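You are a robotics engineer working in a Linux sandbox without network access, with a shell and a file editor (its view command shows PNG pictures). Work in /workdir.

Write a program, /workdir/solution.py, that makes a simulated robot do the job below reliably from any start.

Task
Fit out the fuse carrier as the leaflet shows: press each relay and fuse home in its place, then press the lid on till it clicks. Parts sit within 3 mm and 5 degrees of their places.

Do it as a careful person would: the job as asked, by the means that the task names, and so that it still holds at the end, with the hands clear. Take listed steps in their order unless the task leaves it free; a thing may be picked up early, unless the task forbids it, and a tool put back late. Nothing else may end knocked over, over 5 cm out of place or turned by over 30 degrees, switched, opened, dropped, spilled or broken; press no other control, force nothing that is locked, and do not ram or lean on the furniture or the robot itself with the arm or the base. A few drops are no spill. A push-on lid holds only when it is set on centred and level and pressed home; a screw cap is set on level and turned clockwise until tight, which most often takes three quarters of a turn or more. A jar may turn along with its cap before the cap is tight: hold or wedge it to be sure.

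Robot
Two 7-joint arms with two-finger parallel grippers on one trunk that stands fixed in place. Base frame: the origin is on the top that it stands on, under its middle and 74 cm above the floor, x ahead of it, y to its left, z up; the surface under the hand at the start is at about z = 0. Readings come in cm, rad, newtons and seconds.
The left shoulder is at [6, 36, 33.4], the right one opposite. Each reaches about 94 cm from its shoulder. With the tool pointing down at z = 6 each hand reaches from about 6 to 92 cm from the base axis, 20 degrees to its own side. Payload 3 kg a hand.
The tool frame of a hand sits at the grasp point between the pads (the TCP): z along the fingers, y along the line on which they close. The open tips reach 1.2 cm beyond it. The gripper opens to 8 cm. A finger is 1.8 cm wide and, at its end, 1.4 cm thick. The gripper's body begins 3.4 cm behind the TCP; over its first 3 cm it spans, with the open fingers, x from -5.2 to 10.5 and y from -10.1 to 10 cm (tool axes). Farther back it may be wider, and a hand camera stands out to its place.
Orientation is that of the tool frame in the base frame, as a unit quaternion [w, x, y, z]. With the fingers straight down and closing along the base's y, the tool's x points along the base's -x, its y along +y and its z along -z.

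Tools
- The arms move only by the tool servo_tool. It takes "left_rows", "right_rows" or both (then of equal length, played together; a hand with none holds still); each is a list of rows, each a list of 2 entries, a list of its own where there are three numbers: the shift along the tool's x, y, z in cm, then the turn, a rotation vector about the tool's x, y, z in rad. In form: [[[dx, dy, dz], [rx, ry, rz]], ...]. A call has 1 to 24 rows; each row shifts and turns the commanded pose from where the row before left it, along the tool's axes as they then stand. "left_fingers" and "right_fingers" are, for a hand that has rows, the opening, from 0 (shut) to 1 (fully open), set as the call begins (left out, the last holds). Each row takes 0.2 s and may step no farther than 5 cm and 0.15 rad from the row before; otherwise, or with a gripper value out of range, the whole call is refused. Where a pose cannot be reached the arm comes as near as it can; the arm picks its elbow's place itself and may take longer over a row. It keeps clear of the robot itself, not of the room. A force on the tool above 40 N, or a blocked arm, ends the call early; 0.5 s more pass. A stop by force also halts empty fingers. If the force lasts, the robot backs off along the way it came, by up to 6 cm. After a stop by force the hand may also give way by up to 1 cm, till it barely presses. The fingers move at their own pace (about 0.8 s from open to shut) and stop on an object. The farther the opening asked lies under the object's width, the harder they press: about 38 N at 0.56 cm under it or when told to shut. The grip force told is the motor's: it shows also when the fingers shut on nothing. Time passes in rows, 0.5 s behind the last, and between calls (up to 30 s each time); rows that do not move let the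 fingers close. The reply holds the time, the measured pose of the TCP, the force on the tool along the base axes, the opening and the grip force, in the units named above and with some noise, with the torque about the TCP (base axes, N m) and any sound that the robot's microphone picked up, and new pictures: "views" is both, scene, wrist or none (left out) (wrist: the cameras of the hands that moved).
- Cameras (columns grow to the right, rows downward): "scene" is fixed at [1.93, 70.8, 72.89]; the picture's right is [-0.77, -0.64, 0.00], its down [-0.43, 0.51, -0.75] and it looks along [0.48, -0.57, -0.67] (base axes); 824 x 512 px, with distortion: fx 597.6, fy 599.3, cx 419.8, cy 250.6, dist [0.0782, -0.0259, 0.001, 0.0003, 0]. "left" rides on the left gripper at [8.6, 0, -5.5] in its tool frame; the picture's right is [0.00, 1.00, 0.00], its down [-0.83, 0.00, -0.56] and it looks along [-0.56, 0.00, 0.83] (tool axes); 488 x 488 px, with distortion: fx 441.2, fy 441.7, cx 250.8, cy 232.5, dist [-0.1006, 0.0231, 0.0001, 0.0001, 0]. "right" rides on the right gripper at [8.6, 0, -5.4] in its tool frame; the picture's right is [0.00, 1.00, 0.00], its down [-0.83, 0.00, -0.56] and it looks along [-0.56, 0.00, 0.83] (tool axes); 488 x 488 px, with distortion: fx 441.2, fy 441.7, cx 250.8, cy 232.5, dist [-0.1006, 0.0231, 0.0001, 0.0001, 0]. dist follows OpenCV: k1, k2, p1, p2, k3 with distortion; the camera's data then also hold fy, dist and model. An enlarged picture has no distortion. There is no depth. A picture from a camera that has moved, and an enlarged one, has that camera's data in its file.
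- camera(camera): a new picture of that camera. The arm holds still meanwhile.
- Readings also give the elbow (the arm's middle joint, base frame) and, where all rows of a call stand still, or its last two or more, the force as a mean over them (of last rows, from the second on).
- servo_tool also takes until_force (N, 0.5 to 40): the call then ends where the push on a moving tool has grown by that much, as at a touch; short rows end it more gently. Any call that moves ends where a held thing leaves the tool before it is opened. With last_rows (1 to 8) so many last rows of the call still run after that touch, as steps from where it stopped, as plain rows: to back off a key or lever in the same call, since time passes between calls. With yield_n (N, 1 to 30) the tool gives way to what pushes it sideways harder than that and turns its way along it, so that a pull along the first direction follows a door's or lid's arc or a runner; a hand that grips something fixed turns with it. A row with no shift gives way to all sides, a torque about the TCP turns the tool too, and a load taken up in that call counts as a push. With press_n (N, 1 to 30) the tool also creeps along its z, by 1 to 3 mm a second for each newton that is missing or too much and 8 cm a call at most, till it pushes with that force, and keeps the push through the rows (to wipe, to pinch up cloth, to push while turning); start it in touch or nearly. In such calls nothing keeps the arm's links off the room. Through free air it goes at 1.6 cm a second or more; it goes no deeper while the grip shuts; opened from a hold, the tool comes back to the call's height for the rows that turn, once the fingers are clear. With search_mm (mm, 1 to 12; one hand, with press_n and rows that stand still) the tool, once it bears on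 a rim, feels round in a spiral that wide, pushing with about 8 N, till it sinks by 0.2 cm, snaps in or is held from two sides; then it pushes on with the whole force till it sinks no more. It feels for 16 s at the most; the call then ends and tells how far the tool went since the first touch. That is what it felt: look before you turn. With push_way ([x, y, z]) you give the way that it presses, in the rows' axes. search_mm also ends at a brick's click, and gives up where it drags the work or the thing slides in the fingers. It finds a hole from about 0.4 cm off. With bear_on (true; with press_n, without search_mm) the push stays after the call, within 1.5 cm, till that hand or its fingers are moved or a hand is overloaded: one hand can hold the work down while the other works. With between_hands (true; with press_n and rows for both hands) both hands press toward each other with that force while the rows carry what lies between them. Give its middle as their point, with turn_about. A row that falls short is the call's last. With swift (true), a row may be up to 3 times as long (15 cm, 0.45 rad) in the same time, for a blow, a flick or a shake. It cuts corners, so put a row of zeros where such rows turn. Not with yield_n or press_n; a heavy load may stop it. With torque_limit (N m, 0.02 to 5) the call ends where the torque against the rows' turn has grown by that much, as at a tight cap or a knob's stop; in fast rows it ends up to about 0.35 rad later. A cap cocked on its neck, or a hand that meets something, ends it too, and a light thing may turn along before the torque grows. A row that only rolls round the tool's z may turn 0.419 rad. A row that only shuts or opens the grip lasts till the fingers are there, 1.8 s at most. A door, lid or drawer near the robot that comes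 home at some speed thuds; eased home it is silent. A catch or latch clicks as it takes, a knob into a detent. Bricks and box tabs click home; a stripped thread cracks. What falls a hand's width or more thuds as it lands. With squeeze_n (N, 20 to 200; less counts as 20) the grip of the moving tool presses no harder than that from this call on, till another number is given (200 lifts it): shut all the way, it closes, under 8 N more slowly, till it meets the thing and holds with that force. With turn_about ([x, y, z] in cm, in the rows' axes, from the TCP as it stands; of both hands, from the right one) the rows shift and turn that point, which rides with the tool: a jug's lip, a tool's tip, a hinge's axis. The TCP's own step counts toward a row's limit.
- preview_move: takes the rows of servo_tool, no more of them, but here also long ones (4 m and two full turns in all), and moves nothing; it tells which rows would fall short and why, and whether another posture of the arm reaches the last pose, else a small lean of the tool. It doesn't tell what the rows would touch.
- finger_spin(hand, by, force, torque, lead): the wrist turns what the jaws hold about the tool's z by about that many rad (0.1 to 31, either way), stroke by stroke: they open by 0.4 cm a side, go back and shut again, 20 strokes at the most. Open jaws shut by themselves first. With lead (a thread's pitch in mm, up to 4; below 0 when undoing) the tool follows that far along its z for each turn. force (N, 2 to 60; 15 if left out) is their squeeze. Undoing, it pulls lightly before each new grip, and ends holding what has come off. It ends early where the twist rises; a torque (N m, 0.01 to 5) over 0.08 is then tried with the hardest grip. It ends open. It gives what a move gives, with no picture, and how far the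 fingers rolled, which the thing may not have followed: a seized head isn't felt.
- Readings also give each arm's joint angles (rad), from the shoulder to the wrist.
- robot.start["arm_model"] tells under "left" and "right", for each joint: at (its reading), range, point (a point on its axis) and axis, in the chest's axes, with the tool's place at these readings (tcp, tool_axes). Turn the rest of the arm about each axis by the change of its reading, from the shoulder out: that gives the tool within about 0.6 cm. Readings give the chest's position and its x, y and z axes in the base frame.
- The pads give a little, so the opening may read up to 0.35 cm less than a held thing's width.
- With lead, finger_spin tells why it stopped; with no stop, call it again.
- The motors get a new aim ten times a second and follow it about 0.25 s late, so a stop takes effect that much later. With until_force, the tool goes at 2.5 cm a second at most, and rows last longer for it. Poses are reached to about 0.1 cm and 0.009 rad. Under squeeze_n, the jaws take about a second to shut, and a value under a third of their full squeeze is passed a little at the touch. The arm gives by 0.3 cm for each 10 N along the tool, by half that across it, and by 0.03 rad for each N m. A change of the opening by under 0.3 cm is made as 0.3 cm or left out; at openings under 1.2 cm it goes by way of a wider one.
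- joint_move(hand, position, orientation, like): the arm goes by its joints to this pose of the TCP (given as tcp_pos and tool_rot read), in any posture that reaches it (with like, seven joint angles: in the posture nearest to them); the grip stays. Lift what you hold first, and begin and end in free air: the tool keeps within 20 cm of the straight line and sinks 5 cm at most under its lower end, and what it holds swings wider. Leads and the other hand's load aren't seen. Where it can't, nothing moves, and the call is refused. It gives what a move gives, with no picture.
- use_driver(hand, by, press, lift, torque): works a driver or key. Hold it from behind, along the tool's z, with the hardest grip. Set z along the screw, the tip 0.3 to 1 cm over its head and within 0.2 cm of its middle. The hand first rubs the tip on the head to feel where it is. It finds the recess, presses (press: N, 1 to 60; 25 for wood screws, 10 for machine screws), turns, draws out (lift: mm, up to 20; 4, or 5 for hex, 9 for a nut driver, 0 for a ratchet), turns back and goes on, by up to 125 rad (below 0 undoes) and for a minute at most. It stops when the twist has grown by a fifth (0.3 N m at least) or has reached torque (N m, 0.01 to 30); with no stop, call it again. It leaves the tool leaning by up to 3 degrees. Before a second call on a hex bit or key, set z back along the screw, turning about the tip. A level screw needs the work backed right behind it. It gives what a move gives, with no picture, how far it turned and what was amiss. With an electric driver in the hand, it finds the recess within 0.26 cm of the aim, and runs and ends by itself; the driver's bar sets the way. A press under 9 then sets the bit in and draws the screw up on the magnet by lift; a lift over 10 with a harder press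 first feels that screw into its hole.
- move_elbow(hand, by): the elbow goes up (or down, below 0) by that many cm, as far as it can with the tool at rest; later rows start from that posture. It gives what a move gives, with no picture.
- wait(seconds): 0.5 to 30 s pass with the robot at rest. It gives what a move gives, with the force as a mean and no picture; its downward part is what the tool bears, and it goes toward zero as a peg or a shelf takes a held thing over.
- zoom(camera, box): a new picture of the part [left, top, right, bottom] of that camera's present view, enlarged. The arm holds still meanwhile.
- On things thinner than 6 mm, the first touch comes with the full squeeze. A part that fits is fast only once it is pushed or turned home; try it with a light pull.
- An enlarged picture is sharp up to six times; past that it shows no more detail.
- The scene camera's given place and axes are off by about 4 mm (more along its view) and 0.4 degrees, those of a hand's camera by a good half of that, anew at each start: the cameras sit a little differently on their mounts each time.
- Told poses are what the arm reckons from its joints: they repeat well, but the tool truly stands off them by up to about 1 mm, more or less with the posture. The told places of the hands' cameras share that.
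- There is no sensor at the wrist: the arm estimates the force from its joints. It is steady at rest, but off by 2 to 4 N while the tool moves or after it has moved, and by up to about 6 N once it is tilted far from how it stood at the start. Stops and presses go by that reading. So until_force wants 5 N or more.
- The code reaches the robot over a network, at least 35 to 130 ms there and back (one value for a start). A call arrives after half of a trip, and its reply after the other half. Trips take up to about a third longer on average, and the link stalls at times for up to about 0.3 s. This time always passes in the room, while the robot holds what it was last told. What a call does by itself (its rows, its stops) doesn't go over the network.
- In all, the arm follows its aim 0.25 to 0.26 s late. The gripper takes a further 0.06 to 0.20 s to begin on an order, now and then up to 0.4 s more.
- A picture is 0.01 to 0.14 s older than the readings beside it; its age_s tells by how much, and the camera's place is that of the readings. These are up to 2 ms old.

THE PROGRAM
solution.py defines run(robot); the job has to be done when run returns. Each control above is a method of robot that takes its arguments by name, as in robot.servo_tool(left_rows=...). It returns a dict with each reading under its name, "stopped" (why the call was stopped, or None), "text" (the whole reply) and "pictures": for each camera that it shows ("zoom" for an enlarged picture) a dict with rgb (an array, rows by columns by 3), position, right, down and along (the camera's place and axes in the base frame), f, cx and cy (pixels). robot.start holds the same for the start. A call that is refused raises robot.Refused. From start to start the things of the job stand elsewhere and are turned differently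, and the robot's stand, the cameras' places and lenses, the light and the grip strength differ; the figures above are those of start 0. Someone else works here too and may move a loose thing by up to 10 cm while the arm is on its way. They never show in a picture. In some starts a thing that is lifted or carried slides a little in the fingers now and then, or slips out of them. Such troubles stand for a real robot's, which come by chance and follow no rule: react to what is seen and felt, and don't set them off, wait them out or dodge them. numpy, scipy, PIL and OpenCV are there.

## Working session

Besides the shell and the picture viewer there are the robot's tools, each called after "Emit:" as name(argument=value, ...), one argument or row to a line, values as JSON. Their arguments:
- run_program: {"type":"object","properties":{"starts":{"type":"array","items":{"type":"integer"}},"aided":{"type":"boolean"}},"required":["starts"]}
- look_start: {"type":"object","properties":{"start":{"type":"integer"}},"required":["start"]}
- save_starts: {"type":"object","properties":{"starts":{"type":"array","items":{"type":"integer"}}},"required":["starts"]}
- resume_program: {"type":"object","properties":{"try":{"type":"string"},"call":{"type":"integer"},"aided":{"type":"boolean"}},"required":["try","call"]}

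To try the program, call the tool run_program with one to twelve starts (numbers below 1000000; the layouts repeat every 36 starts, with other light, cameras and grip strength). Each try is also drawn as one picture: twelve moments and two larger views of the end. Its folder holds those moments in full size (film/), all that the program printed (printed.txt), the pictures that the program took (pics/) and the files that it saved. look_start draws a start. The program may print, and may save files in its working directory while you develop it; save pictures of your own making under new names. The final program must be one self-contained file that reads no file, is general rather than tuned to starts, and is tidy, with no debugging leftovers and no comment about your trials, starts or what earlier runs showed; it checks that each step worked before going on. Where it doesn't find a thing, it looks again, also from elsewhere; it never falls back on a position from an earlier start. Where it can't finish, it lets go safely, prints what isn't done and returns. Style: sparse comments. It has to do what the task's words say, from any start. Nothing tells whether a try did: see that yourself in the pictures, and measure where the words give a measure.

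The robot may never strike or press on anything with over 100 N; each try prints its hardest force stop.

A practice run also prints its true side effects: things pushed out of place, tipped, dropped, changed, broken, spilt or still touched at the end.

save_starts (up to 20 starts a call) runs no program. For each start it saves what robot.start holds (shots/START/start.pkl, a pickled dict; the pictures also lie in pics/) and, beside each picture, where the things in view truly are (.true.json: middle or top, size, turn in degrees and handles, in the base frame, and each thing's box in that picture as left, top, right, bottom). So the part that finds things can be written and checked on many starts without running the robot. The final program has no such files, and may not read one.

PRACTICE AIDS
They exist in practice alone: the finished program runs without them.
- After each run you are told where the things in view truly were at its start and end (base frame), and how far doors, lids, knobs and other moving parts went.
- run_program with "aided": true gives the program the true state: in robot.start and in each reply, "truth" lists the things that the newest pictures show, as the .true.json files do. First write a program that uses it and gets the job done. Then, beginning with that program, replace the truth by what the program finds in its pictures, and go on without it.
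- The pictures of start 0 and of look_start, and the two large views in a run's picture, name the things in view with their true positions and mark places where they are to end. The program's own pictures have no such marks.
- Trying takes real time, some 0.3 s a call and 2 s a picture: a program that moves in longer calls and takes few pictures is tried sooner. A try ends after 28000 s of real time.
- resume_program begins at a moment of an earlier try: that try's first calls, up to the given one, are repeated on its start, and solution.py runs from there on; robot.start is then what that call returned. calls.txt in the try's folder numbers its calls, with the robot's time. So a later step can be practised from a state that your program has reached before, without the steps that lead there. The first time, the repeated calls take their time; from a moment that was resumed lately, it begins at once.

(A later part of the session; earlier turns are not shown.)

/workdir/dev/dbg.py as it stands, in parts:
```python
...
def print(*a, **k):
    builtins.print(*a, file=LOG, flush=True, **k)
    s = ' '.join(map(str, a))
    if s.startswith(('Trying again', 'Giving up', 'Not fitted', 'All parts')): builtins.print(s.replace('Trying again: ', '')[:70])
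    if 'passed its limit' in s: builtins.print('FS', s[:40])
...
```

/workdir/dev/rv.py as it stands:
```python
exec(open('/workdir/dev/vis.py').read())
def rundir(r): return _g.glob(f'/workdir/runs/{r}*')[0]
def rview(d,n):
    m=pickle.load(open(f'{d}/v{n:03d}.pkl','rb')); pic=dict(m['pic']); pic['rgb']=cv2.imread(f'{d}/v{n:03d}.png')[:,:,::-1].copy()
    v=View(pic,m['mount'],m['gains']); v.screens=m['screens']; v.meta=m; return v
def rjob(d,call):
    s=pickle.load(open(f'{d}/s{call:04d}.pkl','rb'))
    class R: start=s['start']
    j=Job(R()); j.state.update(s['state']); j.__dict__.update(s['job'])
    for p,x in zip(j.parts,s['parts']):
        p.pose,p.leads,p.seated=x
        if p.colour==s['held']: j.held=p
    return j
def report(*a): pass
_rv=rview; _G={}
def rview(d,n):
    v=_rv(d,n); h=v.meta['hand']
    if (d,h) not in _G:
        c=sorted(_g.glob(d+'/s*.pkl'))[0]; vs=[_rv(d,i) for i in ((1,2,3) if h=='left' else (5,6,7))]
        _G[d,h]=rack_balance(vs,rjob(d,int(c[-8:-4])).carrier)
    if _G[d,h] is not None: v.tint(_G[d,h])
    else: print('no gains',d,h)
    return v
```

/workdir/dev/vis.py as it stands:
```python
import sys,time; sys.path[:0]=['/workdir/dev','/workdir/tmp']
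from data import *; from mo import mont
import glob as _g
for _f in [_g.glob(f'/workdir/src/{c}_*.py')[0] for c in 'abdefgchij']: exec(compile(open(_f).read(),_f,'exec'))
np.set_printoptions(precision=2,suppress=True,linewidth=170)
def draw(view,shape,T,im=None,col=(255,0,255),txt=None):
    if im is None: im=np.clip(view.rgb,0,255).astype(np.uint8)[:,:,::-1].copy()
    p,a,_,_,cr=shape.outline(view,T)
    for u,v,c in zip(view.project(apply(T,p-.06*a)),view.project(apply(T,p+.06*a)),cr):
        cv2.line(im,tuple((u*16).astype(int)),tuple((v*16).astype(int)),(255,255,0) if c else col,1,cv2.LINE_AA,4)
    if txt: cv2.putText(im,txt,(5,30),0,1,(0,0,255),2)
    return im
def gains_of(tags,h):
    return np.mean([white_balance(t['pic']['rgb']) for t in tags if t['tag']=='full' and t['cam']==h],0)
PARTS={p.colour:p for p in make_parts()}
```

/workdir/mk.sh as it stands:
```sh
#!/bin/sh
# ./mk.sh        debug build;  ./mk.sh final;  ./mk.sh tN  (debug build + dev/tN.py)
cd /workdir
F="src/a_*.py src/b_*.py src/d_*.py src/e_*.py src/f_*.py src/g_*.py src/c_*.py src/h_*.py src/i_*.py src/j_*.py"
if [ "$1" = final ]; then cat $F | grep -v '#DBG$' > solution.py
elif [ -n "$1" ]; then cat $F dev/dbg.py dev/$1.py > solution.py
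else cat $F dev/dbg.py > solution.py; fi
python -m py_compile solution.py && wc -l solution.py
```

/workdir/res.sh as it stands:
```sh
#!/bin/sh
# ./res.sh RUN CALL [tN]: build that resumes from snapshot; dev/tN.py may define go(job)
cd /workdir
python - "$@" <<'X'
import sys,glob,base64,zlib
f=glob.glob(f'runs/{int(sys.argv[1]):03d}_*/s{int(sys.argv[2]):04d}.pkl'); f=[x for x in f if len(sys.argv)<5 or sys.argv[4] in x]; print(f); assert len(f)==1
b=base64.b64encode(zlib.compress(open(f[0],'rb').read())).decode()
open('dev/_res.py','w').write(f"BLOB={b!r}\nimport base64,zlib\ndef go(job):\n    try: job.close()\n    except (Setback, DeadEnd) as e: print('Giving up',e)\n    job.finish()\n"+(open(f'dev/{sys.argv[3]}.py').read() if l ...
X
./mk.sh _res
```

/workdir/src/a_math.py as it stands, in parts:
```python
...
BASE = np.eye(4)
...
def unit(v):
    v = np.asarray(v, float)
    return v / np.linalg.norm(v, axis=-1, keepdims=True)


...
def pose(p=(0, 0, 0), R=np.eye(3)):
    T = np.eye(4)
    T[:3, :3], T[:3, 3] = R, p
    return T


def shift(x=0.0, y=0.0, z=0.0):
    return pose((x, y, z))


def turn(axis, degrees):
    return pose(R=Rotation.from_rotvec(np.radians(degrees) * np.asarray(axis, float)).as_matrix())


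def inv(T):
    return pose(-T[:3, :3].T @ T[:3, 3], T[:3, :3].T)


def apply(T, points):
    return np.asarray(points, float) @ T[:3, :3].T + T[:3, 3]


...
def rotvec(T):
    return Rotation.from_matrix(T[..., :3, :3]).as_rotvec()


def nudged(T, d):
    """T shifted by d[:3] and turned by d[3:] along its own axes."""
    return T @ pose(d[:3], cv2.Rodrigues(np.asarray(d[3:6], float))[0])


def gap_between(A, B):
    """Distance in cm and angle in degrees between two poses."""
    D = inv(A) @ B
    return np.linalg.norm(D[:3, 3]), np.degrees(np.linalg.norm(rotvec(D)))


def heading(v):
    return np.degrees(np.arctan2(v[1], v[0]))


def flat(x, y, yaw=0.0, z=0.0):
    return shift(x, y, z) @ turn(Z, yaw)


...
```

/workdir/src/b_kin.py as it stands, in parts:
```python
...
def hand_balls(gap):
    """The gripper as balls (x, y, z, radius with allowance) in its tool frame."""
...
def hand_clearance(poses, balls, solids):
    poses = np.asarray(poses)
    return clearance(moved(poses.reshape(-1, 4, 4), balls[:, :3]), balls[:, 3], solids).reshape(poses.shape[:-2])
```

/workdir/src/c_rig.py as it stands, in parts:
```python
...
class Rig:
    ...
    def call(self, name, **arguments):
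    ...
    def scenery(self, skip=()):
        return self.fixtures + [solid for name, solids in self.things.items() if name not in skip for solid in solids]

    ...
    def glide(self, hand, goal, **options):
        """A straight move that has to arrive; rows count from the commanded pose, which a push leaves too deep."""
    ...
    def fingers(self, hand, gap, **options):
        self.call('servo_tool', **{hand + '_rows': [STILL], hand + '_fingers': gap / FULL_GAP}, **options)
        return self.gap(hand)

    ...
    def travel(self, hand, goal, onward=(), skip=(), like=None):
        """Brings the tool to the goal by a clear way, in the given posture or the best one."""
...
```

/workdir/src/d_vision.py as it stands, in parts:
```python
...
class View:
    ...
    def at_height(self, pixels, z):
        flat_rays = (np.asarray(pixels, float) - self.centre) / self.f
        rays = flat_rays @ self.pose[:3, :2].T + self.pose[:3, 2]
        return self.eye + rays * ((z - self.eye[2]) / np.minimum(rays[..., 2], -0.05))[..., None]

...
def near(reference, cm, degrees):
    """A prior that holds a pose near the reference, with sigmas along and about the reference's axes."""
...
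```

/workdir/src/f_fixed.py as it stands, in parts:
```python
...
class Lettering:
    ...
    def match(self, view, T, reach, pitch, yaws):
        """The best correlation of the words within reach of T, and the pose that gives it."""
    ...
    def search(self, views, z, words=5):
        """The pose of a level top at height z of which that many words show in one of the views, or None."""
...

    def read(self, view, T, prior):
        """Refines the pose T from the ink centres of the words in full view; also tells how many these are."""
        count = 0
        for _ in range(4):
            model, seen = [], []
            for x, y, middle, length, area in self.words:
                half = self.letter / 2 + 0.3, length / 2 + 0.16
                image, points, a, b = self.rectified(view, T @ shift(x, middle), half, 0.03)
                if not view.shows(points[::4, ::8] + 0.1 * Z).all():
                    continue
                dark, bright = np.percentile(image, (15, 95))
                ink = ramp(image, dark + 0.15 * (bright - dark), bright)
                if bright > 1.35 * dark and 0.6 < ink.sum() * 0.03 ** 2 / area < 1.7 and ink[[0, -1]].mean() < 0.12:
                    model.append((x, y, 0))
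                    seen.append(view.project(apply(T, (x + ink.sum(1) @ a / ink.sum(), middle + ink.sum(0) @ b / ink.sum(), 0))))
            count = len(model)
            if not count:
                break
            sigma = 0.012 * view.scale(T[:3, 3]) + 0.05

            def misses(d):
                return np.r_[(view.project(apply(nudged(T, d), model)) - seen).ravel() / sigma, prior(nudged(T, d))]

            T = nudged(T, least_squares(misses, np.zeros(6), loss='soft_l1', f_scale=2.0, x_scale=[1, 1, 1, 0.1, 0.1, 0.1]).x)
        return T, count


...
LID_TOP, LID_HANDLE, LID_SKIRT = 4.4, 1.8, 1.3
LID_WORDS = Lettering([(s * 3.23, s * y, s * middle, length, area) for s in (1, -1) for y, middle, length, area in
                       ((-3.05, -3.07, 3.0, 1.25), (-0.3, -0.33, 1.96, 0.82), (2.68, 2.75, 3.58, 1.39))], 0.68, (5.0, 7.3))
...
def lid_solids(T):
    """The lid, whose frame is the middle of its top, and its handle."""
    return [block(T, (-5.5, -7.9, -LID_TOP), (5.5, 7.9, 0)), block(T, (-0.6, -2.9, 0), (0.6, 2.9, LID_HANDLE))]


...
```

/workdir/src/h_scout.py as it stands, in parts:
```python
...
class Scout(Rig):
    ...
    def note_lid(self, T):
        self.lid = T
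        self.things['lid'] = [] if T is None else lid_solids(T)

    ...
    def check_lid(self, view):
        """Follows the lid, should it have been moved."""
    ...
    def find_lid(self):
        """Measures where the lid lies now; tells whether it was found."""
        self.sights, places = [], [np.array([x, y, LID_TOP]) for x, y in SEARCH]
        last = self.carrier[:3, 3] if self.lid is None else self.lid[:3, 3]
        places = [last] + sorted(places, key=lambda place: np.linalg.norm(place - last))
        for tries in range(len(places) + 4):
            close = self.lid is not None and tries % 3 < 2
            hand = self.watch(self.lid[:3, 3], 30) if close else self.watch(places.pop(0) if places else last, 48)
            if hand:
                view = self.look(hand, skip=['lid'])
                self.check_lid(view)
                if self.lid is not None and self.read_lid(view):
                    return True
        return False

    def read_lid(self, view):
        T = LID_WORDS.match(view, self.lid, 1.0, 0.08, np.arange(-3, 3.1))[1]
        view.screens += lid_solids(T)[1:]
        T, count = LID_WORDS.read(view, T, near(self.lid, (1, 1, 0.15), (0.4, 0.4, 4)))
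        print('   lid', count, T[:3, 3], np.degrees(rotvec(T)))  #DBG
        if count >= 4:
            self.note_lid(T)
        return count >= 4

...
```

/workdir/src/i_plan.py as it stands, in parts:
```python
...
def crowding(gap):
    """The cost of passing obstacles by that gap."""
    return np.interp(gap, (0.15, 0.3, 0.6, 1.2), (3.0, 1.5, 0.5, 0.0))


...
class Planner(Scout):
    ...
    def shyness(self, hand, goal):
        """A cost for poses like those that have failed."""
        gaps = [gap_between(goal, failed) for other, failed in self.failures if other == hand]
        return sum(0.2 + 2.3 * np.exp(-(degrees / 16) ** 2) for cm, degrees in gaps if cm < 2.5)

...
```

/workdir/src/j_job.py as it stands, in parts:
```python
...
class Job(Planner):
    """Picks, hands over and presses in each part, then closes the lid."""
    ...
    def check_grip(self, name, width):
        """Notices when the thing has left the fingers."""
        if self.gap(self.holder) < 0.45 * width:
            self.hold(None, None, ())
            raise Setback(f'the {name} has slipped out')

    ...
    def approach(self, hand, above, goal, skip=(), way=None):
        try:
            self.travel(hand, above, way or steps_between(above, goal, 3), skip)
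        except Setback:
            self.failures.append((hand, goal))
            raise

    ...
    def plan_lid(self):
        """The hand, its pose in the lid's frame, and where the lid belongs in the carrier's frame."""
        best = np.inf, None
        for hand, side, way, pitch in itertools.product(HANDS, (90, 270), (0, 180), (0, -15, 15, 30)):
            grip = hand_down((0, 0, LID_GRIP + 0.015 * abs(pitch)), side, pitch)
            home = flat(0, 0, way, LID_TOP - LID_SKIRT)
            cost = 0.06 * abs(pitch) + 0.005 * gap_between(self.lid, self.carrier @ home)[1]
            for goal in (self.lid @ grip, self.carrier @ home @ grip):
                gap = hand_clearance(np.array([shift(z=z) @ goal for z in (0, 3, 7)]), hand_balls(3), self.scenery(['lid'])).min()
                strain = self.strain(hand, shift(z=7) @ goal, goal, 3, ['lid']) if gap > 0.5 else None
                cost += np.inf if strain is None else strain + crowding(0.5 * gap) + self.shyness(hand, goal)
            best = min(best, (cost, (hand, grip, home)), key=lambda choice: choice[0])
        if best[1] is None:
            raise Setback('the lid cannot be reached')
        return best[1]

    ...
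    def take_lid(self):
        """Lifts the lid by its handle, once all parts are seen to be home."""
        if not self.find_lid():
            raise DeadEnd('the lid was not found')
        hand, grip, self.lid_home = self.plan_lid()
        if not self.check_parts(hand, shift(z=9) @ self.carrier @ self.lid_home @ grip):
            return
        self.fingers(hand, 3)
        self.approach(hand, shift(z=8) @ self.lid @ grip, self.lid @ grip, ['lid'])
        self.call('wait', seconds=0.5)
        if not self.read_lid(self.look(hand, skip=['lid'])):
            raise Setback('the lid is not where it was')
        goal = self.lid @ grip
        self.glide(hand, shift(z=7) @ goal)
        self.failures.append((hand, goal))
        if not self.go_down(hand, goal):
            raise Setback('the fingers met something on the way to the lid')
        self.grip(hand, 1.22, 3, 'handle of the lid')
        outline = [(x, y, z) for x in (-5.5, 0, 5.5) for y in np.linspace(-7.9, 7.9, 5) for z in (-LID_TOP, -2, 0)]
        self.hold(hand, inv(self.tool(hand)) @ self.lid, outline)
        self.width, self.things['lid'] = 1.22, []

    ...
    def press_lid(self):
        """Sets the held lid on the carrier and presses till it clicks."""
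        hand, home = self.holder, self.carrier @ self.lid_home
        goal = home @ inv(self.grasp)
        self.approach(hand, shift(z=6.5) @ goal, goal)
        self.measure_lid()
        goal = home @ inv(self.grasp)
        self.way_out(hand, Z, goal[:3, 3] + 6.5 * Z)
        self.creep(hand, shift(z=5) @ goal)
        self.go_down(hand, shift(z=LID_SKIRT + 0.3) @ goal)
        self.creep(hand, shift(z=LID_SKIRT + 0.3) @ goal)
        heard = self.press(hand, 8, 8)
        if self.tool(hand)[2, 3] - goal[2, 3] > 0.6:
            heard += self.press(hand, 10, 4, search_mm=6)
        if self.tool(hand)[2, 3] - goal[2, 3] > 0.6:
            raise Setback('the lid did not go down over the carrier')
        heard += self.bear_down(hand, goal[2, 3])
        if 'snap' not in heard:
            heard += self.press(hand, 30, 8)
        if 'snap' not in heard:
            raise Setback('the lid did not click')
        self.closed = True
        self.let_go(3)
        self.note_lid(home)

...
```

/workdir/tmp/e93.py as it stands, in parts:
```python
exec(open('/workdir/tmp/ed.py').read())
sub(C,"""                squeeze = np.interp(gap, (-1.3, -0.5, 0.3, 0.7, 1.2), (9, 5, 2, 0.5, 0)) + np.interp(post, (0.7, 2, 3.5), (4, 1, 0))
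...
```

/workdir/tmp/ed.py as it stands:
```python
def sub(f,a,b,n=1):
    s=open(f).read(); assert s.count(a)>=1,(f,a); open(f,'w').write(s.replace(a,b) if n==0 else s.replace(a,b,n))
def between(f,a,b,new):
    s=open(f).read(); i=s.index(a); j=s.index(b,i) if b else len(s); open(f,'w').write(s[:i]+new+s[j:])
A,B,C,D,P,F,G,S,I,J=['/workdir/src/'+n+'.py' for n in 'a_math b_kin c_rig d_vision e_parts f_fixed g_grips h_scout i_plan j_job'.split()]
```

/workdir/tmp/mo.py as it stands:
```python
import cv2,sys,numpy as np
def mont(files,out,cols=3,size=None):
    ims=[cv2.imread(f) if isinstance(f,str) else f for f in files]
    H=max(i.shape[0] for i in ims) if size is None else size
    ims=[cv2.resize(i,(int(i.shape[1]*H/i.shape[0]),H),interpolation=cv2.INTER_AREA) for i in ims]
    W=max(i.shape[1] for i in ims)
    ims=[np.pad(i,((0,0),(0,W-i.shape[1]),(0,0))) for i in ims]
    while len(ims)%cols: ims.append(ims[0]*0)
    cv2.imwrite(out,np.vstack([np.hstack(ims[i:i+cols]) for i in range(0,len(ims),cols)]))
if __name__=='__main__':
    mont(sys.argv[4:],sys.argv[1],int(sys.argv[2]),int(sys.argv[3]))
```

View /workdir/tmp/m.png

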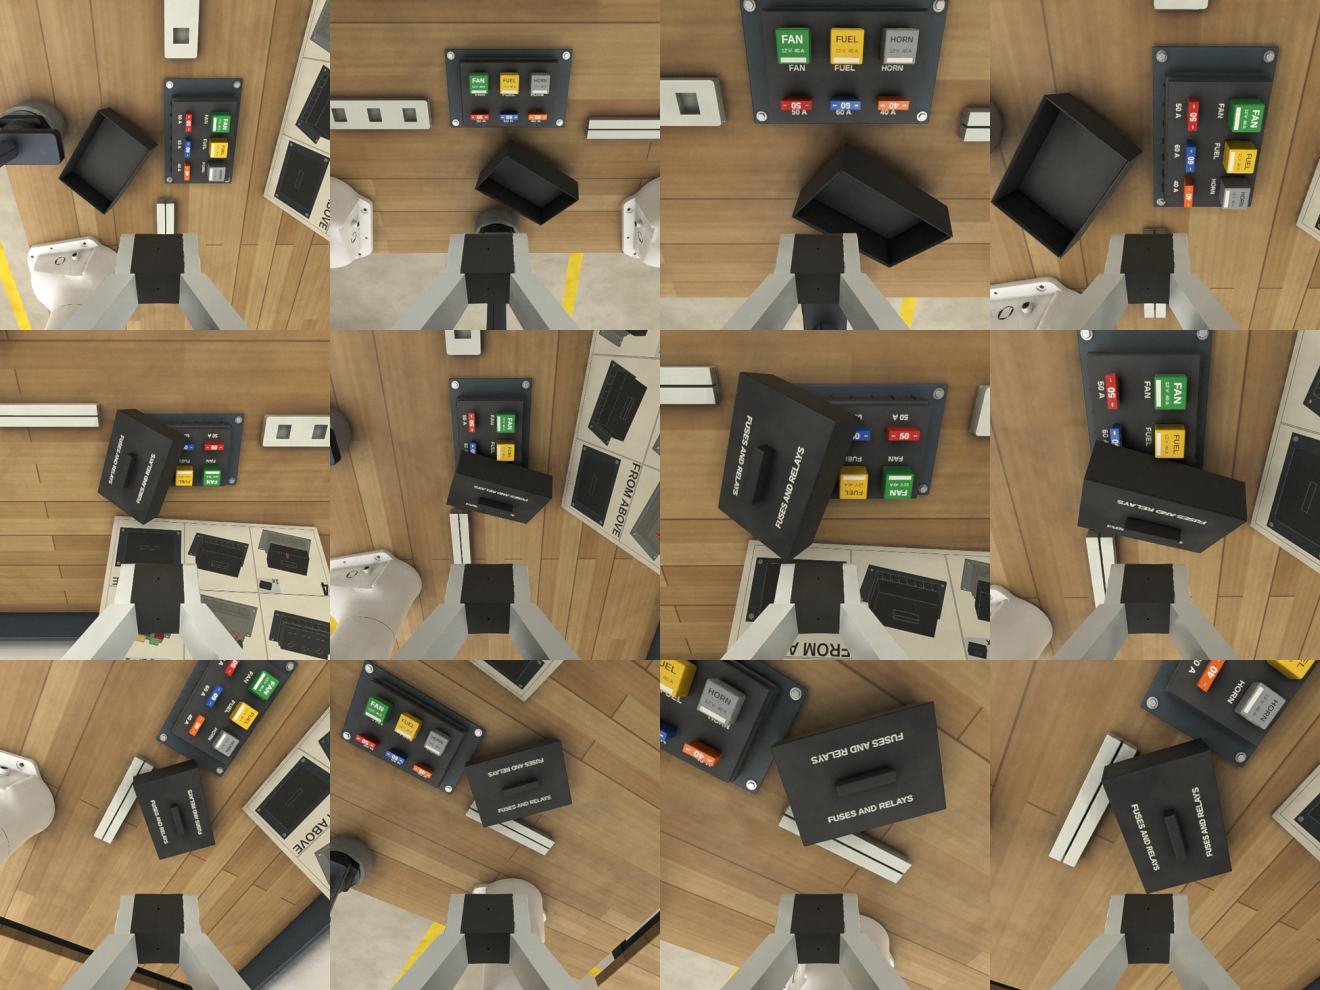

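```bash
cd /workdir && export OMP_NUM_THREADS=1 && cat > tmp/e94.py <<'E'
exec(open('/workdir/tmp/ed.py').read())
sub(F,'''    def read(self, view, T, prior):''','''    def search_askew(self, view, z):
        """The pose of a tilted top at about height z whose words show in the view, or None."""
        leans = [BASE] + [turn(turn(Z, angle)[:3, 0], 28) for angle in range(0, 360, 60)]
        pixels = [view.size / 2 + view.size * offset for offset in itertools.product((-0.24, 0, 0.24), repeat=2)]
        found = [self.match(view, pose(view.at_height(pixel, z)) @ lean, 6, 0.3, range(0, 180, 6))
                 for pixel in pixels for lean in leans]
        rng = np.random.default_rng(0)
        for _, T in sorted(found, key=lambda f: -f[0])[:4]:
            fit = 0.0
            for jitter in rng.normal(0, np.geomspace(1, 0.08, 200)[:, None], (200, 4)):
                trial = nudged(pose(2 * jitter[3] * unit(view.eye - T[:3, 3])) @ T, np.r_[0, 0, 0, jitter[:3] * [0.2, 0.2, 0.08]])
                fit, T = max((fit, T), self.match(view, trial, 0.5, 0.12, (0,)), key=lambda f: f[0])
            T, count = self.read(view, T, near(T, 2, 10))
            if fit > 0.55 and count >= 5:
                return T
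        return None

    def read(self, view, T, prior):''')
E
python tmp/e94.py && ./mk.sh && cat > tmp/l8.py <<'E'
exec(open('/workdir/dev/rv.py').read())
import glob,time,re
np.set_printoptions(precision=2,suppress=True,linewidth=200)
for d in sorted(glob.glob('/workdir/runs/03[3-6]_start44')):
    print(d)
    for f in sorted(glob.glob(d+'/v*.pkl')):
        v=_rv(d,int(f[-7:-4])); t=time.time(); L=LID_WORDS.search([v],LID_TOP); T=LID_WORDS.search_askew(v,7.5)
        print('  ',f[-7:-4],round(time.time()-t,1),'level',None if L is None else L[:3,3],'askew',None if T is None else (apply(T,-1.3*Z),T[:3,2],round(np.degrees(np.arccos(T[2,2])),1),round(heading(T[:3,1])%180-180)))
E
python tmp/l8.py
```

```text
2380 solution.py
/workdir/runs/033_start44
   083 7.3 level None askew (array([ 33.53, -11.26,   5.99]), array([ 0.22, -0.39,  0.89]), np.float64(26.8), -63)
   084 7.8 level None askew (array([ 33.5 , -10.95,   5.88]), array([ 0.22, -0.39,  0.9 ]), np.float64(26.4), -62)
   085 7.4 level None askew (array([ 33.81, -11.29,   6.12]), array([ 0.21, -0.39,  0.9 ]), np.float64(26.5), -62)
   086 6.7 level None askew (array([ 33.79, -11.18,   6.21]), array([ 0.21, -0.39,  0.9 ]), np.float64(26.4), -62)
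   087 6.4 level None askew (array([ 33.63, -11.2 ,   6.19]), array([ 0.21, -0.39,  0.9 ]), np.float64(26.4), -62)
/workdir/runs/034_start44
   083 9.8 level None askew None
   084 10.4 level None askew None
   085 10.3 level None askew None
   086 9.6 level None askew None
/workdir/runs/035_start44
   083 9.5 level None askew None
   084 9.8 level None askew None
   085 6.2 level None askew (array([ 31.06, -10.31,   5.89]), array([-0.13, -0.51,  0.85]), np.float64(32.0), -18)
   086 9.4 level None askew None
/workdir/runs/036_start44
   083 7.5 level [ 32.78 -21.93   4.42] askew (array([ 32.44, -21.61,   3.89]), array([0.11, 0.01, 0.99]), np.float64(6.6), -45)
   084 7.6 level [ 32.42 -21.44   4.72] askew (array([ 32.42, -21.3 ,   4.1 ]), array([ 0.09, -0.01,  1.  ]), np.float64(5.3), -45)
   085 6.7 level [ 32.55 -21.36   5.4 ] askew (array([ 32.41, -21.39,   4.04]), array([0.11, 0.  , 0.99]), np.float64(6.0), -45)
   086 5.9 level [ 32.85 -21.98   4.45] askew (array([ 32.5 , -21.54,   4.06]), array([0.12, 0.  , 0.99]), np.float64(6.7), -45)
```

```bash
cd /workdir && export OMP_NUM_THREADS=1 && cat > tmp/e95.py <<'E'
exec(open('/workdir/tmp/ed.py').read())
sub(S,"""                self.check_lid(view)
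                if self.lid is not None and self.read_lid""","""                self.check_lid(view)
                if self.lid is None:
                    self.note_lid(LID_WORDS.search_askew(view, LID_TOP + 3))
                if self.lid is not None and self.read_lid""")
sub(S,"""    def read_lid(self, view):
""",'''    def read_lid(self, view):
        """Refines the lid's pose; tells whether enough of its lettering showed."""
''')
sub(S,"""        T, count = LID_WORDS.read(view, T, near(self.lid, (1, 1, 0.15), (0.4, 0.4, 4)))
""","""        T, count = LID_WORDS.read(view, T, near(self.lid, 1, 4))
        print('   lid loose', count, T[:3, 3], np.degrees(rotvec(T)))  #DBG
        level = flat(*T[:2, 3], heading(T[:3, 0]), LID_TOP)
        if np.less(gap_between(T, level), (0.35, 2)).all():
            T, count = LID_WORDS.read(view, T, near(level, (1, 1, 0.15), (0.4, 0.4, 4)))
""")
between(J,"            for goal in (self.lid @ grip, self.carrier @ home @ grip):","            best = min(best, (cost, (hand, grip, home))","""            for place in (self.lid, self.carrier @ home):
                path = [place @ shift(z=z) @ grip for z in (7, 3, 0)]
                gap = hand_clearance(path, hand_balls(3), self.scenery(['lid'])).min()
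                strain = self.strain(hand, path[0], path[-1], 3, ['lid']) if gap > 0.5 else None
                cost += np.inf if strain is None else strain + crowding(0.5 * gap) + self.shyness(hand, path[-1])
""")
sub(J,"self.approach(hand, shift(z=8) @ self.lid @ grip, self.lid @ grip, ['lid'])","self.approach(hand, self.lid @ shift(z=8) @ grip, self.lid @ grip, ['lid'])")
sub(J,"""        goal = self.lid @ grip
        self.glide(hand, shift(z=7) @ goal)""","""        goal = self.lid @ grip
        self.glide(hand, self.lid @ shift(z=7) @ grip)""")
sub(J,"""        hand, home = self.holder, self.carrier @ self.lid_home
""","""        hand, home = self.holder, self.carrier @ self.lid_home
        self.check_grip('lid', self.width)
""")
E
python tmp/e95.py && ./mk.sh && cat > tmp/l9.py <<'E'
exec(open('/workdir/dev/rv.py').read())
import glob,time,re
np.set_printoptions(precision=2,suppress=True,linewidth=200)
d='/workdir/runs/036_start44'; j=rjob('/workdir/runs/032_start44',466)
for a in (83,84):
  for b in (85,86):
    j.note_lid(LID_WORDS.search([_rv(d,a)],LID_TOP)); v=_rv(d,b); j.check_lid(v); print(a,b,j.read_lid(v),apply(j.lid,-1.3*Z),j.lid[:3,2])
for d in sorted(glob.glob('/workdir/runs/032*')+glob.glob('/workdir/runs/031*')):
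    ss=sorted(glob.glob(d+'/s*.pkl')); j=rjob(d,int(ss[-2][-8:-4]))
    if j.lid is None or not j.holder or j.held: continue
    L=j.lid; out=[]
    for f in sorted(glob.glob(d+'/v*.pkl'))[-6:-1]:
        v=_rv(d,int(f[-7:-4]))
        fit,T=LID_WORDS.match(v,L,1.0,0.08,np.arange(-3,3.1))
        if fit<0.55: continue
        v.screens+=lid_solids(T)[1:]; T,c=LID_WORDS.read(v,T,near(L,1,4)); out.append((c,(T-L)[:3,3],round(float(np.degrees(np.arccos(T[2,2]))),1)))
    print(d[-7:],out)
E
python tmp/l9.py
```

```text
2389 solution.py
   lid loose 6 [ 32.55 -21.39   5.33] [ 2.17  5.69 45.01]
   lid 6 [ 32.55 -21.39   5.33] [ 2.17  5.69 45.01]
83 85 True [ 32.41 -21.39   4.04] [0.1  0.   0.99]
   lid loose 6 [ 32.66 -21.54   5.34] [ 2.59  6.35 44.87]
   lid 6 [ 32.66 -21.54   5.34] [ 2.59  6.35 44.87]
83 86 True [ 32.51 -21.54   4.05] [0.12 0.   0.99]
   lid loose 6 [ 32.55 -21.39   5.33] [  -7.06    2.71 -134.8 ]
   lid 6 [ 32.55 -21.39   5.33] [  -7.06    2.71 -134.8 ]
84 85 True [ 32.41 -21.39   4.04] [0.1  0.   0.99]
   lid loose 6 [ 32.66 -21.54   5.34] [  -7.89    3.22 -134.89]
   lid 6 [ 32.66 -21.54   5.34] [  -7.89    3.22 -134.89]
84 86 True [ 32.51 -21.54   4.05] [0.12 0.   0.99]
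start17 [(6, array([ 0.11, -0.14, -0.17]), 0.5), (6, array([ 0., -0.,  0.]), 0.4)]
start23 [(6, array([-0.08,  0.12, -0.36]), 0.5), (6, array([ 0., -0.,  0.]), 0.6)]
start24 [(6, array([-0.01, -0.04, -0.07]), 0.7), (6, array([-0., -0., -0.]), 0.4)]
start25 [(6, array([-0.08, -0.  , -0.17]), 0.5), (3, array([ 0.01, -0.07, -0.03]), 0.3), (6, array([0., 0., 0.]), 0.4)]
start26 [(6, array([ 0.17, -0.21, -0.06]), 0.4), (6, array([ 0.  , -0.  ,  0.01]), 0.3)]
start28 [(6, array([-0.01, -0.03, -0.12]), 0.5), (6, array([-0.  , -0.  ,  0.01]), 0.4)]
start29 [(6, array([ 0.07,  0.06, -0.12]), 0.8), (2, array([-0.02,  0.12,  0.08]), 0.4), (6, array([0., 0., 0.]), 0.2)]
start30 [(6, array([-0.08, -0.02, -0.1 ]), 0.5), (1, array([-0.11, -0.04, -0.02]), 0.1), (6, array([-0.  , -0.  ,  0.01]), 0.1)]
start31 [(6, array([-0.  , -0.03, -0.19]), 0.8), (6, array([-0., -0.,  0.]), 0.4)]
start32 [(6, array([-0.03,  0.11, -0.16]), 2.8), (6, array([0., 0., 0.]), 0.2)]
start35 [(6, array([ 0.02,  0.02, -0.09]), 0.8), (6, array([-0.,  0.,  0.]), 0.5)]
start38 [(6, array([-0.11,  0.16,  0.07]), 0.4), (6, array([-0.01, -0.14,  0.02]), 1.0), (6, array([ 0., -0.,  0.]), 0.2)]
start39 [(6, array([-0.03,  0.02, -0.13]), 0.7), (5, array([-0.05, -0.21, -0.01]), 0.3), (6, array([-0.,  0.,  0.]), 0.2)]
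start40 [(6, array([ 0.05,  0.02, -0.15]), 0.7), (6, array([0., 0., 0.]), 0.3)]
start41 [(6, array([-0.02, -0.09, -0.16]), 0.6), (2, array([-0.01, -0.12,  0.08]), 0.3), (6, array([-0.,  0.,  0.]), 0.4)]
start42 [(6, array([ 0.06,  0.01, -0.11]), 0.6), (6, array([0., 0., 0.]), 0.2)]
start44 [(6, array([ 0.05, -0.02, -0.09]), 0.4), (3, array([-0.07,  0.04,  0.06]), 0.2), (6, array([ 0.,  0., -0.]), 0.3)]
start45 [(6, array([ 0.26, -0.09, -0.04]), 0.8), (6, array([-0., -0., -0.]), 0.9)]
start46 [(6, array([-0.11,  0.03,  0.02]), 0.3), (6, array([-0.05,  0.08, -0.  ]), 1.1), (6, array([-0.,  0.,  0.]), 0.1)]
start50 [(6, array([ 0.  ,  0.01, -0.11]), 0.5), (1, array([ 0.06, -0.02,  0.08]), 0.2), (6, array([-0.  , -0.  ,  0.01]), 0.3)]
start59 [(6, array([ 0.23, -0.07, -0.08]), 1.1), (6, array([-0.  ,  0.  , -0.01]), 0.7)]
start67 [(6, array([-0.05, -0.  , -0.13]), 0.6), (6, array([ 0., -0.,  0.]), 0.4)]
start69 [(6, array([-0.01,  0.08, -0.03]), 0.4), (3, array([ 0.01, -0.01,  0.04]), 0.8), (6, array([0., 0., 0.]), 0.5)]
```

```bash
cd /workdir && cat > tmp/e96.py <<'E'
exec(open('/workdir/tmp/ed.py').read())
between(S,"        print('   lid loose'","        print('   lid', count","")
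E
python tmp/e96.py && cat > dev/t21.py <<'E'
DROPS = [(2, -9, 25), (1, -3, 35), (-1, -17, 60), (0.3, 0.3, 2), (1.5, 1, 8)]
_press = Job.press_lid
def press(job):
    if DROPS and job.gap(job.holder) > 0.5:
        h = job.holder; d = DROPS.pop(0); T = job.carrier @ job.lid_home @ flat(*(np.array(d) * [*2 * [job.lid_home[0, 0]], 1]), 6.4)
        job.travel(h, T @ inv(job.grasp))
        job.fingers(h, 3); job.call('wait', seconds=1.0); job.fingers(h, 0); builtins.print('dropped', d)
    _press(job)
Job.press_lid = press
E
./res.sh 32 466 t21 start44
```

```text
['runs/032_start44/s0466.pkl']
2403 solution.py
```

Emit:
resume_program(
  try="032_start44",
  call=466,
  aided=true,
)

```text
start 44: the program ran to its end; ended at 865 s after 205 calls; force stops 0; side effects: none; picture: runs/037_start44/film.png
truly, at the start (base frame, cm): green fan relay middle [13.6, -9.8, 1.4], turned 122.0 degrees; yellow fuel relay middle [38.5, 34.1, 1.4], turned -43.0 degrees; grey horn relay middle [10.9, 16.5, 1.4], turned -60.0 degrees; red maxi fuse middle [15.4, -15.2, 0.4], turned 28.0 degrees; blue maxi fuse middle [13.3, -0.4, 0.4], turned 127.0 degrees; orange maxi fuse middle [21.4, -12.4, 0.4], turned 88.0 degrees; fuse carrier lid middle [41.1, -31.2, 3.1], turned -71.0 degrees; leaflet middle [54.8, 4.7, 13.3], turned -94.0 degrees
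truly, at the end (base frame, cm): fuse carrier lid middle [30.0, -2.0, 6.2], turned 90.0 degrees
dropped (2, -9, 25)
the lid has slipped out
the lid cannot be reached
the fingers met something on the way to the lid
the fingers met something on the way to the lid
dropped (1, -3, 35)
the lid has slipped out
dropped (-1, -17, 60)
the lid has slipped out
dropped (0.3, 0.3, 2)
the lid has slipped out
dropped (1.5, 1, 8)
the lid has slipped out
```

```bash
cd /workdir && sed 's/head pan, tilt: \[[^]]*\]//' runs/037_start44/log.txt | grep -v "still\|^-- call\| jo " | cut -c1-170 | head -120
```

```text
  [589] se l {'f': 0.38} [31.92, -10.95, 15.58] F [0.3, -0.4, 1.8] g 2.97  
  [591] se l {'f': 0.0} [31.92, -10.95, 15.58] F [0.4, -0.5, 1.7] g 0.0  
== press_lid
Trying again: the lid has slipped out
== take_lid
   lid 6 [35.98 -9.87  6.16] [21.78 34.14 33.66]
Trying again: the lid cannot be reached
== take_lid
   lid 6 [ 35.95 -10.12   5.9 ] [20.85 23.38 31.74]
  [625] se l {'f': 0.0} [39.32, -9.98, 27.48] F [0.1, 0.1, 1.2] g 0.0  
   carrier left 2 [29.92 -2.02  4.44] [-0.05  0.01 -0.07]
  [630] se l {'f': 0.38} [29.95, -1.98, 18.09] F [-0.6, -0.3, 1.3] g 2.99  
   lid 6 [ 36.31 -10.13   6.77] [22.51 24.71 31.65]
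  [634] se l  [40.56, -12.18, 14.02] F [-2.3, 1.7, 1.3] g 2.99  
  [637] se l {'until': 10.0} [37.77, -10.88, 9.48] F [3.2, 0.4, 3.8] g 2.99 stopped in row 5 (left hand): the force on the tool changed by as much as was asked; the c 
Trying again: the fingers met something on the way to the lid
  [638] se l  [40.53, -12.19, 13.98] F [0.4, 1.8, 2.1] g 2.99  
== take_lid
   lid 6 [ 36.2  -10.02   6.98] [24.06 25.22 30.86]
  [652] se r {'f': 0.0} [32.79, -69.73, 34.27] F [1.0, -0.7, 0.8] g 0.0  
   carrier right 2 [29.96 -2.02  4.41] [-0.07  0.02 -0.19]
  [660] se r {'f': 0.38} [29.9, -2.07, 18.31] F [0.5, 0.4, 1.0] g 2.99  
   lid 5 [ 36.1  -10.05   6.87] [23.64 17.   30.07]
  [665] se r  [39.3, -12.77, 14.56] F [0.7, -0.6, 0.7] g 2.99  
  [668] se r {'until': 10.0} [37.21, -10.72, 9.39] F [0.5, -0.8, 4.1] g 2.99 stopped in row 5 (right hand): the force on the tool changed by as much as was asked; the  
Trying again: the fingers met something on the way to the lid
  [669] se r  [39.38, -12.7, 14.48] F [0.6, -0.3, -0.5] g 2.99  
== take_lid
   lid 6 [ 36.41 -10.26   7.27] [25.49  7.3  28.13]
  [678] se l {'f': 0.0} [32.8, 69.76, 34.24] F [0.0, -0.3, 0.6] g 0.0  
   carrier left 2 [29.9  -2.02  4.38] [-0.06  0.02 -0.15]
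  [683] se l {'f': 0.38} [29.95, -2.03, 18.03] F [-1.0, -0.5, 1.0] g 2.99  
   lid 6 [ 36.52 -10.32   7.43] [25.56  7.   28.22]
  [688] se l  [38.36, -13.62, 15.08] F [-0.1, 1.9, 1.0] g 2.99  
  [691] se l {'until': 10.0} [36.93, -10.93, 8.8] F [-0.1, 0.6, 1.5] g 2.99  
  [692] se l {'f': 0.0} [36.91, -10.94, 8.8] F [0.0, 0.1, 2.1] g 1.15  
  [693] se l  [38.36, -13.59, 15.08] F [0.1, 0.5, -0.6] g 1.15  
  [696] se l {'f': 0.38} [30.98, -5.06, 15.44] F [0.4, -1.4, 0.9] g 2.97  
  [699] se l {'f': 0.0} [30.97, -5.06, 15.43] F [0.2, -1.4, 0.9] g 0.0  
== press_lid
Trying again: the lid has slipped out
== take_lid
   lid 6 [35.07 -9.05  7.38] [24.97 11.52 45.85]
  [709] se l {'f': 0.0} [33.68, -8.55, 28.75] F [0.4, -0.8, -0.9] g 0.0  
   carrier left 1 [29.9  -2.01  4.38] [-0.06  0.02 -0.15]
  [713] se l {'f': 0.38} [29.94, -1.98, 18.02] F [-1.4, 0.0, 1.5] g 2.99  
   lid 6 [34.92 -8.76  7.54] [25.53 10.61 45.66]
  [719] se l  [37.74, -11.43, 15.19] F [0.7, 1.0, 1.4] g 2.99  
  [723] se l {'until': 10.0} [35.34, -9.29, 8.95] F [1.6, 0.5, 2.0] g 2.99  
  [724] se l {'f': 0.0} [35.35, -9.3, 8.94] F [1.9, -0.1, 1.6] g 1.15  
  [725] se l  [37.67, -11.55, 15.11] F [0.1, 1.6, 0.6] g 1.15  
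  [733] se l {'f': 0.38} [28.87, -18.95, 15.51] F [-1.4, 0.2, 1.6] g 2.97  
  [736] se l {'f': 0.0} [28.87, -18.95, 15.5] F [-1.6, 0.3, 1.3] g 0.0  
== press_lid
Trying again: the lid has slipped out
== take_lid
   lid 5 [ 32.95 -21.84   5.34] [ 2.46  6.2  48.75]
  [740] se l {'f': 0.0} [31.57, -8.67, 28.87] F [0.4, 2.7, 0.1] g 0.0  
   carrier left 3 [29.92 -2.02  4.44] [-0.06  0.02 -0.06]
  [745] se l {'f': 0.38} [29.89, -2.03, 18.04] F [-0.8, 1.2, 0.6] g 2.99  
   lid 6 [ 32.8  -21.7    5.41] [ 2.25  6.01 48.73]
  [749] se l  [33.72, -21.71, 13.97] F [0.0, 0.2, 2.0] g 2.99  
  [752] se l {'until': 10.0} [33.0, -21.7, 6.91] F [0.3, 0.5, 1.0] g 2.99  
  [753] se l {'f': 0.0} [33.02, -21.7, 6.91] F [-0.4, -0.4, 1.1] g 1.15  
  [754] se l  [33.7, -21.67, 13.84] F [0.6, 0.1, -0.9] g 1.15  
  [758] se l {'f': 0.38} [30.28, -1.72, 15.42] F [0.0, 0.9, 0.6] g 2.97  
  [760] se l {'f': 0.0} [30.28, -1.71, 15.41] F [-0.1, 1.1, 0.6] g 0.0  
== press_lid
Trying again: the lid has slipped out
== take_lid
   lid 6 [32.57  0.12  8.15] [ -24.    -15.01 -176.51]
  [793] se l {'f': 0.0} [52.05, -22.14, 42.48] F [-1.4, 1.0, 1.2] g 0.0  
   carrier left 0 [29.86 -2.02  4.44] [-0.06  0.02 -0.06]
  [799] se l {'f': 0.38} [29.91, -2.06, 18.08] F [0.4, 0.6, -0.3] g 2.99  
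   lid 6 [32.6  -0.24  8.26] [ -24.85  -15.7  -176.37]
  [802] se l  [34.9, 1.33, 16.32] F [-0.6, 2.4, 1.7] g 2.99  
  [806] se l {'until': 10.0} [33.0, -0.02, 9.72] F [0.7, 1.1, 0.0] g 2.99  
  [807] se l {'f': 0.0} [33.01, -0.02, 9.74] F [0.3, 0.7, 1.0] g 1.15  
  [808] se l  [34.88, 1.32, 16.33] F [0.3, 0.0, -1.1] g 1.15  
  [810] se l {'f': 0.38} [31.39, -1.05, 15.51] F [1.2, -0.8, 0.3] g 2.97  
  [813] se l {'f': 0.0} [31.39, -1.05, 15.5] F [1.5, -0.7, 0.5] g 0.0  
== press_lid
Trying again: the lid has slipped out
== take_lid
   lid 6 [32.68 -0.21  8.09] [ -25.98  -14.88 -175.86]
  [823] se r {'f': 0.0} [32.77, -69.74, 34.24] F [0.0, -1.5, 0.9] g 0.0  
   carrier right 0 [29.86 -2.08  4.44] [-0.06  0.02 -0.06]
  [830] se r {'f': 0.38} [29.91, -2.04, 18.12] F [-1.2, -0.3, -0.3] g 2.99  
   lid 6 [32.69 -0.03  8.2 ] [ -25.98  -15.83 -176.19]
  [834] se r  [35.15, 1.52, 16.26] F [0.1, -1.6, 1.7] g 2.99  
  [838] se r {'until': 10.0} [33.05, 0.21, 9.76] F [0.8, -0.7, 0.5] g 2.99  
  [838] se r {'f': 0.0} [33.06, 0.2, 9.75] F [0.9, -0.7, 0.8] g 1.15  
  [839] se r  [35.07, 1.45, 16.29] F [-0.4, -1.7, -1.6] g 1.15  
== press_lid
   lid held 3 [0.06 0.05 0.07] [-0.95  0.29  0.03]
  [844] se r  [29.88, -2.04, 14.08] F [-0.1, -0.5, -0.6] g 1.15  
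  [846] se r {'until': 10.0} [29.93, -2.07, 10.67] F [0.0, -1.1, 0.0] g 1.15  
  [847] se r  [29.92, -1.94, 10.65] F [-0.5, -1.3, 0.3] g 1.15  
  [850] se r {'press': 8.3} [29.93, -1.89, 9.36] F [0.8, 0.7, -1.2] g 1.15  
  [853] se r {'until': 26.0} [29.97, -1.96, 9.09] F [2.8, 0.0, 0.2] g 1.15 stopped in row 12 (right hand): the force on the tool changed by as much as was asked; the |hea
  [854] se r {'f': 0.38} [29.9, -1.97, 9.09] F [0.7, -0.4, 0.3] g 2.97  
  [855] se r  [29.88, -1.92, 15.56] F [-0.4, -0.1, -0.3] g 2.97  
```

```bash
cd /workdir; grep -h "seated" runs/03[12]*/log.txt | awk '{print $3, substr($4,2)}' | sort -k2 -n | head -24 | tr '\n' ';'; echo; grep -h "still" runs/032*/log.txt | awk '{print $2,$(NF-1),$NF}' | tr -d '[]' | awk '$3>1.5{printf "%s %.2f; ", $1,$2/$3}' | tr ';' '\n' | sort -k2 -n | head -14 | tr '\n' ';'; python tmp/mo.py tmp/m.png 4 380 runs/032_start38/r099_seated.jpg runs/032_start46/r092_seated.jpg runs/032_start38/v098.png runs/032_start46/v091.png
```

```text
grey 0.24;grey 0.37;grey 0.40;grey 0.41;grey 0.41;grey 0.42;grey 0.42;grey 0.43;grey 0.43;grey 0.44;grey 0.44;grey 0.47;grey 0.48;grey 0.48;grey 0.51;grey 0.52;grey 0.53;grey 0.55;grey 0.56;grey 0.56;grey 0.58;grey 0.58;grey 0.58;grey 0.59;
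 ; grey 0.04; grey 0.23; grey 0.25; grey 0.28; grey 0.28; grey 0.28; grey 0.29; grey 0.30; grey 0.31; grey 0.39; green 0.53; green 0.53; green 0.53;
```

View /workdir/tmp/m.png

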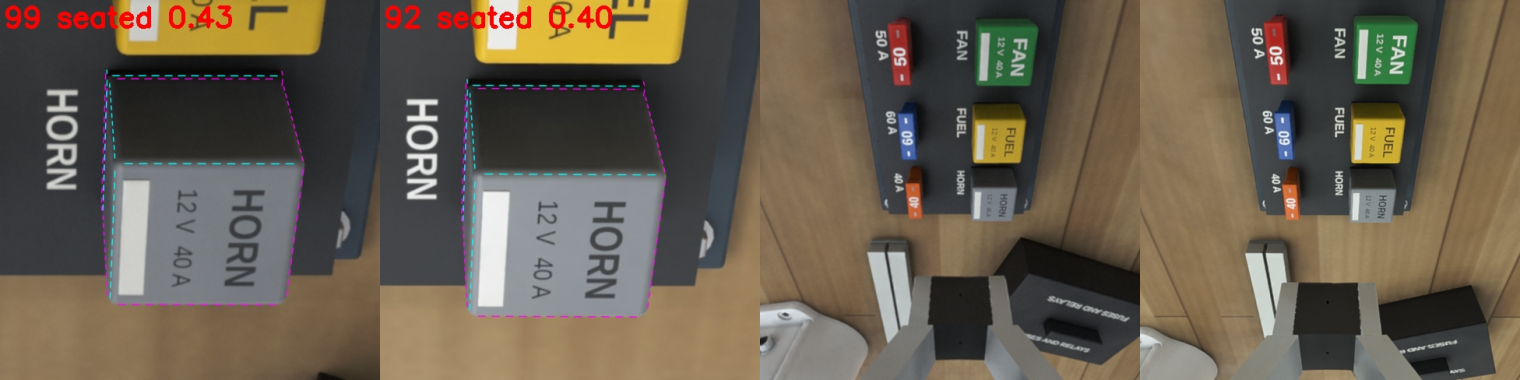

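```bash
cd /workdir && f=$(grep -l "seated grey r0.24" runs/03[12]*/log.txt); echo $f; grep -B3 -A24 "seated grey r0.24" $f | cut -c1-150; grep -h "seated grey" runs/029*/log.txt runs/028*/log.txt | awk '{print substr($4,2)}' | sort -n | head -5 | tr '\n' ' '
```

```text
runs/032_start45/log.txt
  [284] se l {'f': 0.39} [32.35, -11.62, 6.65] F [-0.9, -1.1, 1.0] g 3.13  
  [285] se l  [32.27, -11.63, 10.31] F [-0.7, -1.0, -0.8] g 3.13  
  [286] se l  [32.39, -11.6, 11.36] F [-1.4, 0.7, -1.3] g 3.13  
   #41 seated grey r0.24 [ 32.3  -11.64   5.03] tilt 0 | err [-0.1  -0.04 -0.17] tilt 0
-- call 222
== find grey HORN relay
  [288] jo l  [34.86, -11.7, 23.74] F [-0.2, -1.0, -1.5] g 3.13  
  [289] se l {'f': 0.0} [34.86, -11.7, 23.74] F [-0.4, -0.9, -1.2] g 0.0  
   #43 examine grey r0.53 [ 32.31 -11.68   5.08] tilt 1 | err [-0.09 -0.08 -0.12] tilt 0
  [293] jo l  [32.68, -9.08, 25.15] F [0.2, -0.4, -1.1] g 0.0  
   #45 examine grey r0.61 [ 32.4  -11.51   5.46] tilt 2 | err [-0.    0.09  0.26] tilt 0
  [297] jo l  [26.24, -8.08, 34.95] F [0.2, 0.2, -0.7] g 0.0  
   #47 examine grey r0.64 [ 32.25 -11.47   5.53] tilt 1 | err [-0.15  0.13  0.33] tilt 0
== press_home grey HORN relay
  [300] se l {'f': 0.0} [26.25, -8.1, 34.94] F [0.2, 0.3, -0.7] g 0.0  
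  [302] jo l  [32.28, -11.62, 13.13] F [0.0, 1.1, -0.1] g 0.0  
   #48 seated grey r0.60 [ 32.43 -11.62   5.1 ] tilt 0 | err [ 0.03 -0.02 -0.1 ] tilt 0
  [303] se l  [32.33, -11.71, 9.22] F [-0.9, 0.3, 0.3] g 0.0  
  [305] se l  [32.39, -11.66, 9.17] F [-1.3, -0.1, -0.5] g 0.0  
  [307] se l  [32.46, -11.61, 9.24] F [-1.5, -0.3, 0.4] g 0.0  
  [313] se l {'until': 32.0} [32.41, -11.61, 8.24] F [-0.8, -0.3, 2.1] g 0.0 stopped in row 24 (left hand): the force on the tool changed by as much a
   proud 0.13
  [314] se l  [32.4, -11.55, 13.14] F [-0.2, -0.3, -0.4] g 0.0  
   #49 seated grey r0.59 [ 32.4  -11.6    5.09] tilt 0 | err [ 0.   -0.   -0.11] tilt 0
-- call 248
-- call 248
== find blue 60 A fuse
  [316] jo l  [29.76, 4.52, 19.95] F [-0.4, -1.1, -0.8] g 0.0  
0.40 0.42 0.44 0.53 0.53 
```

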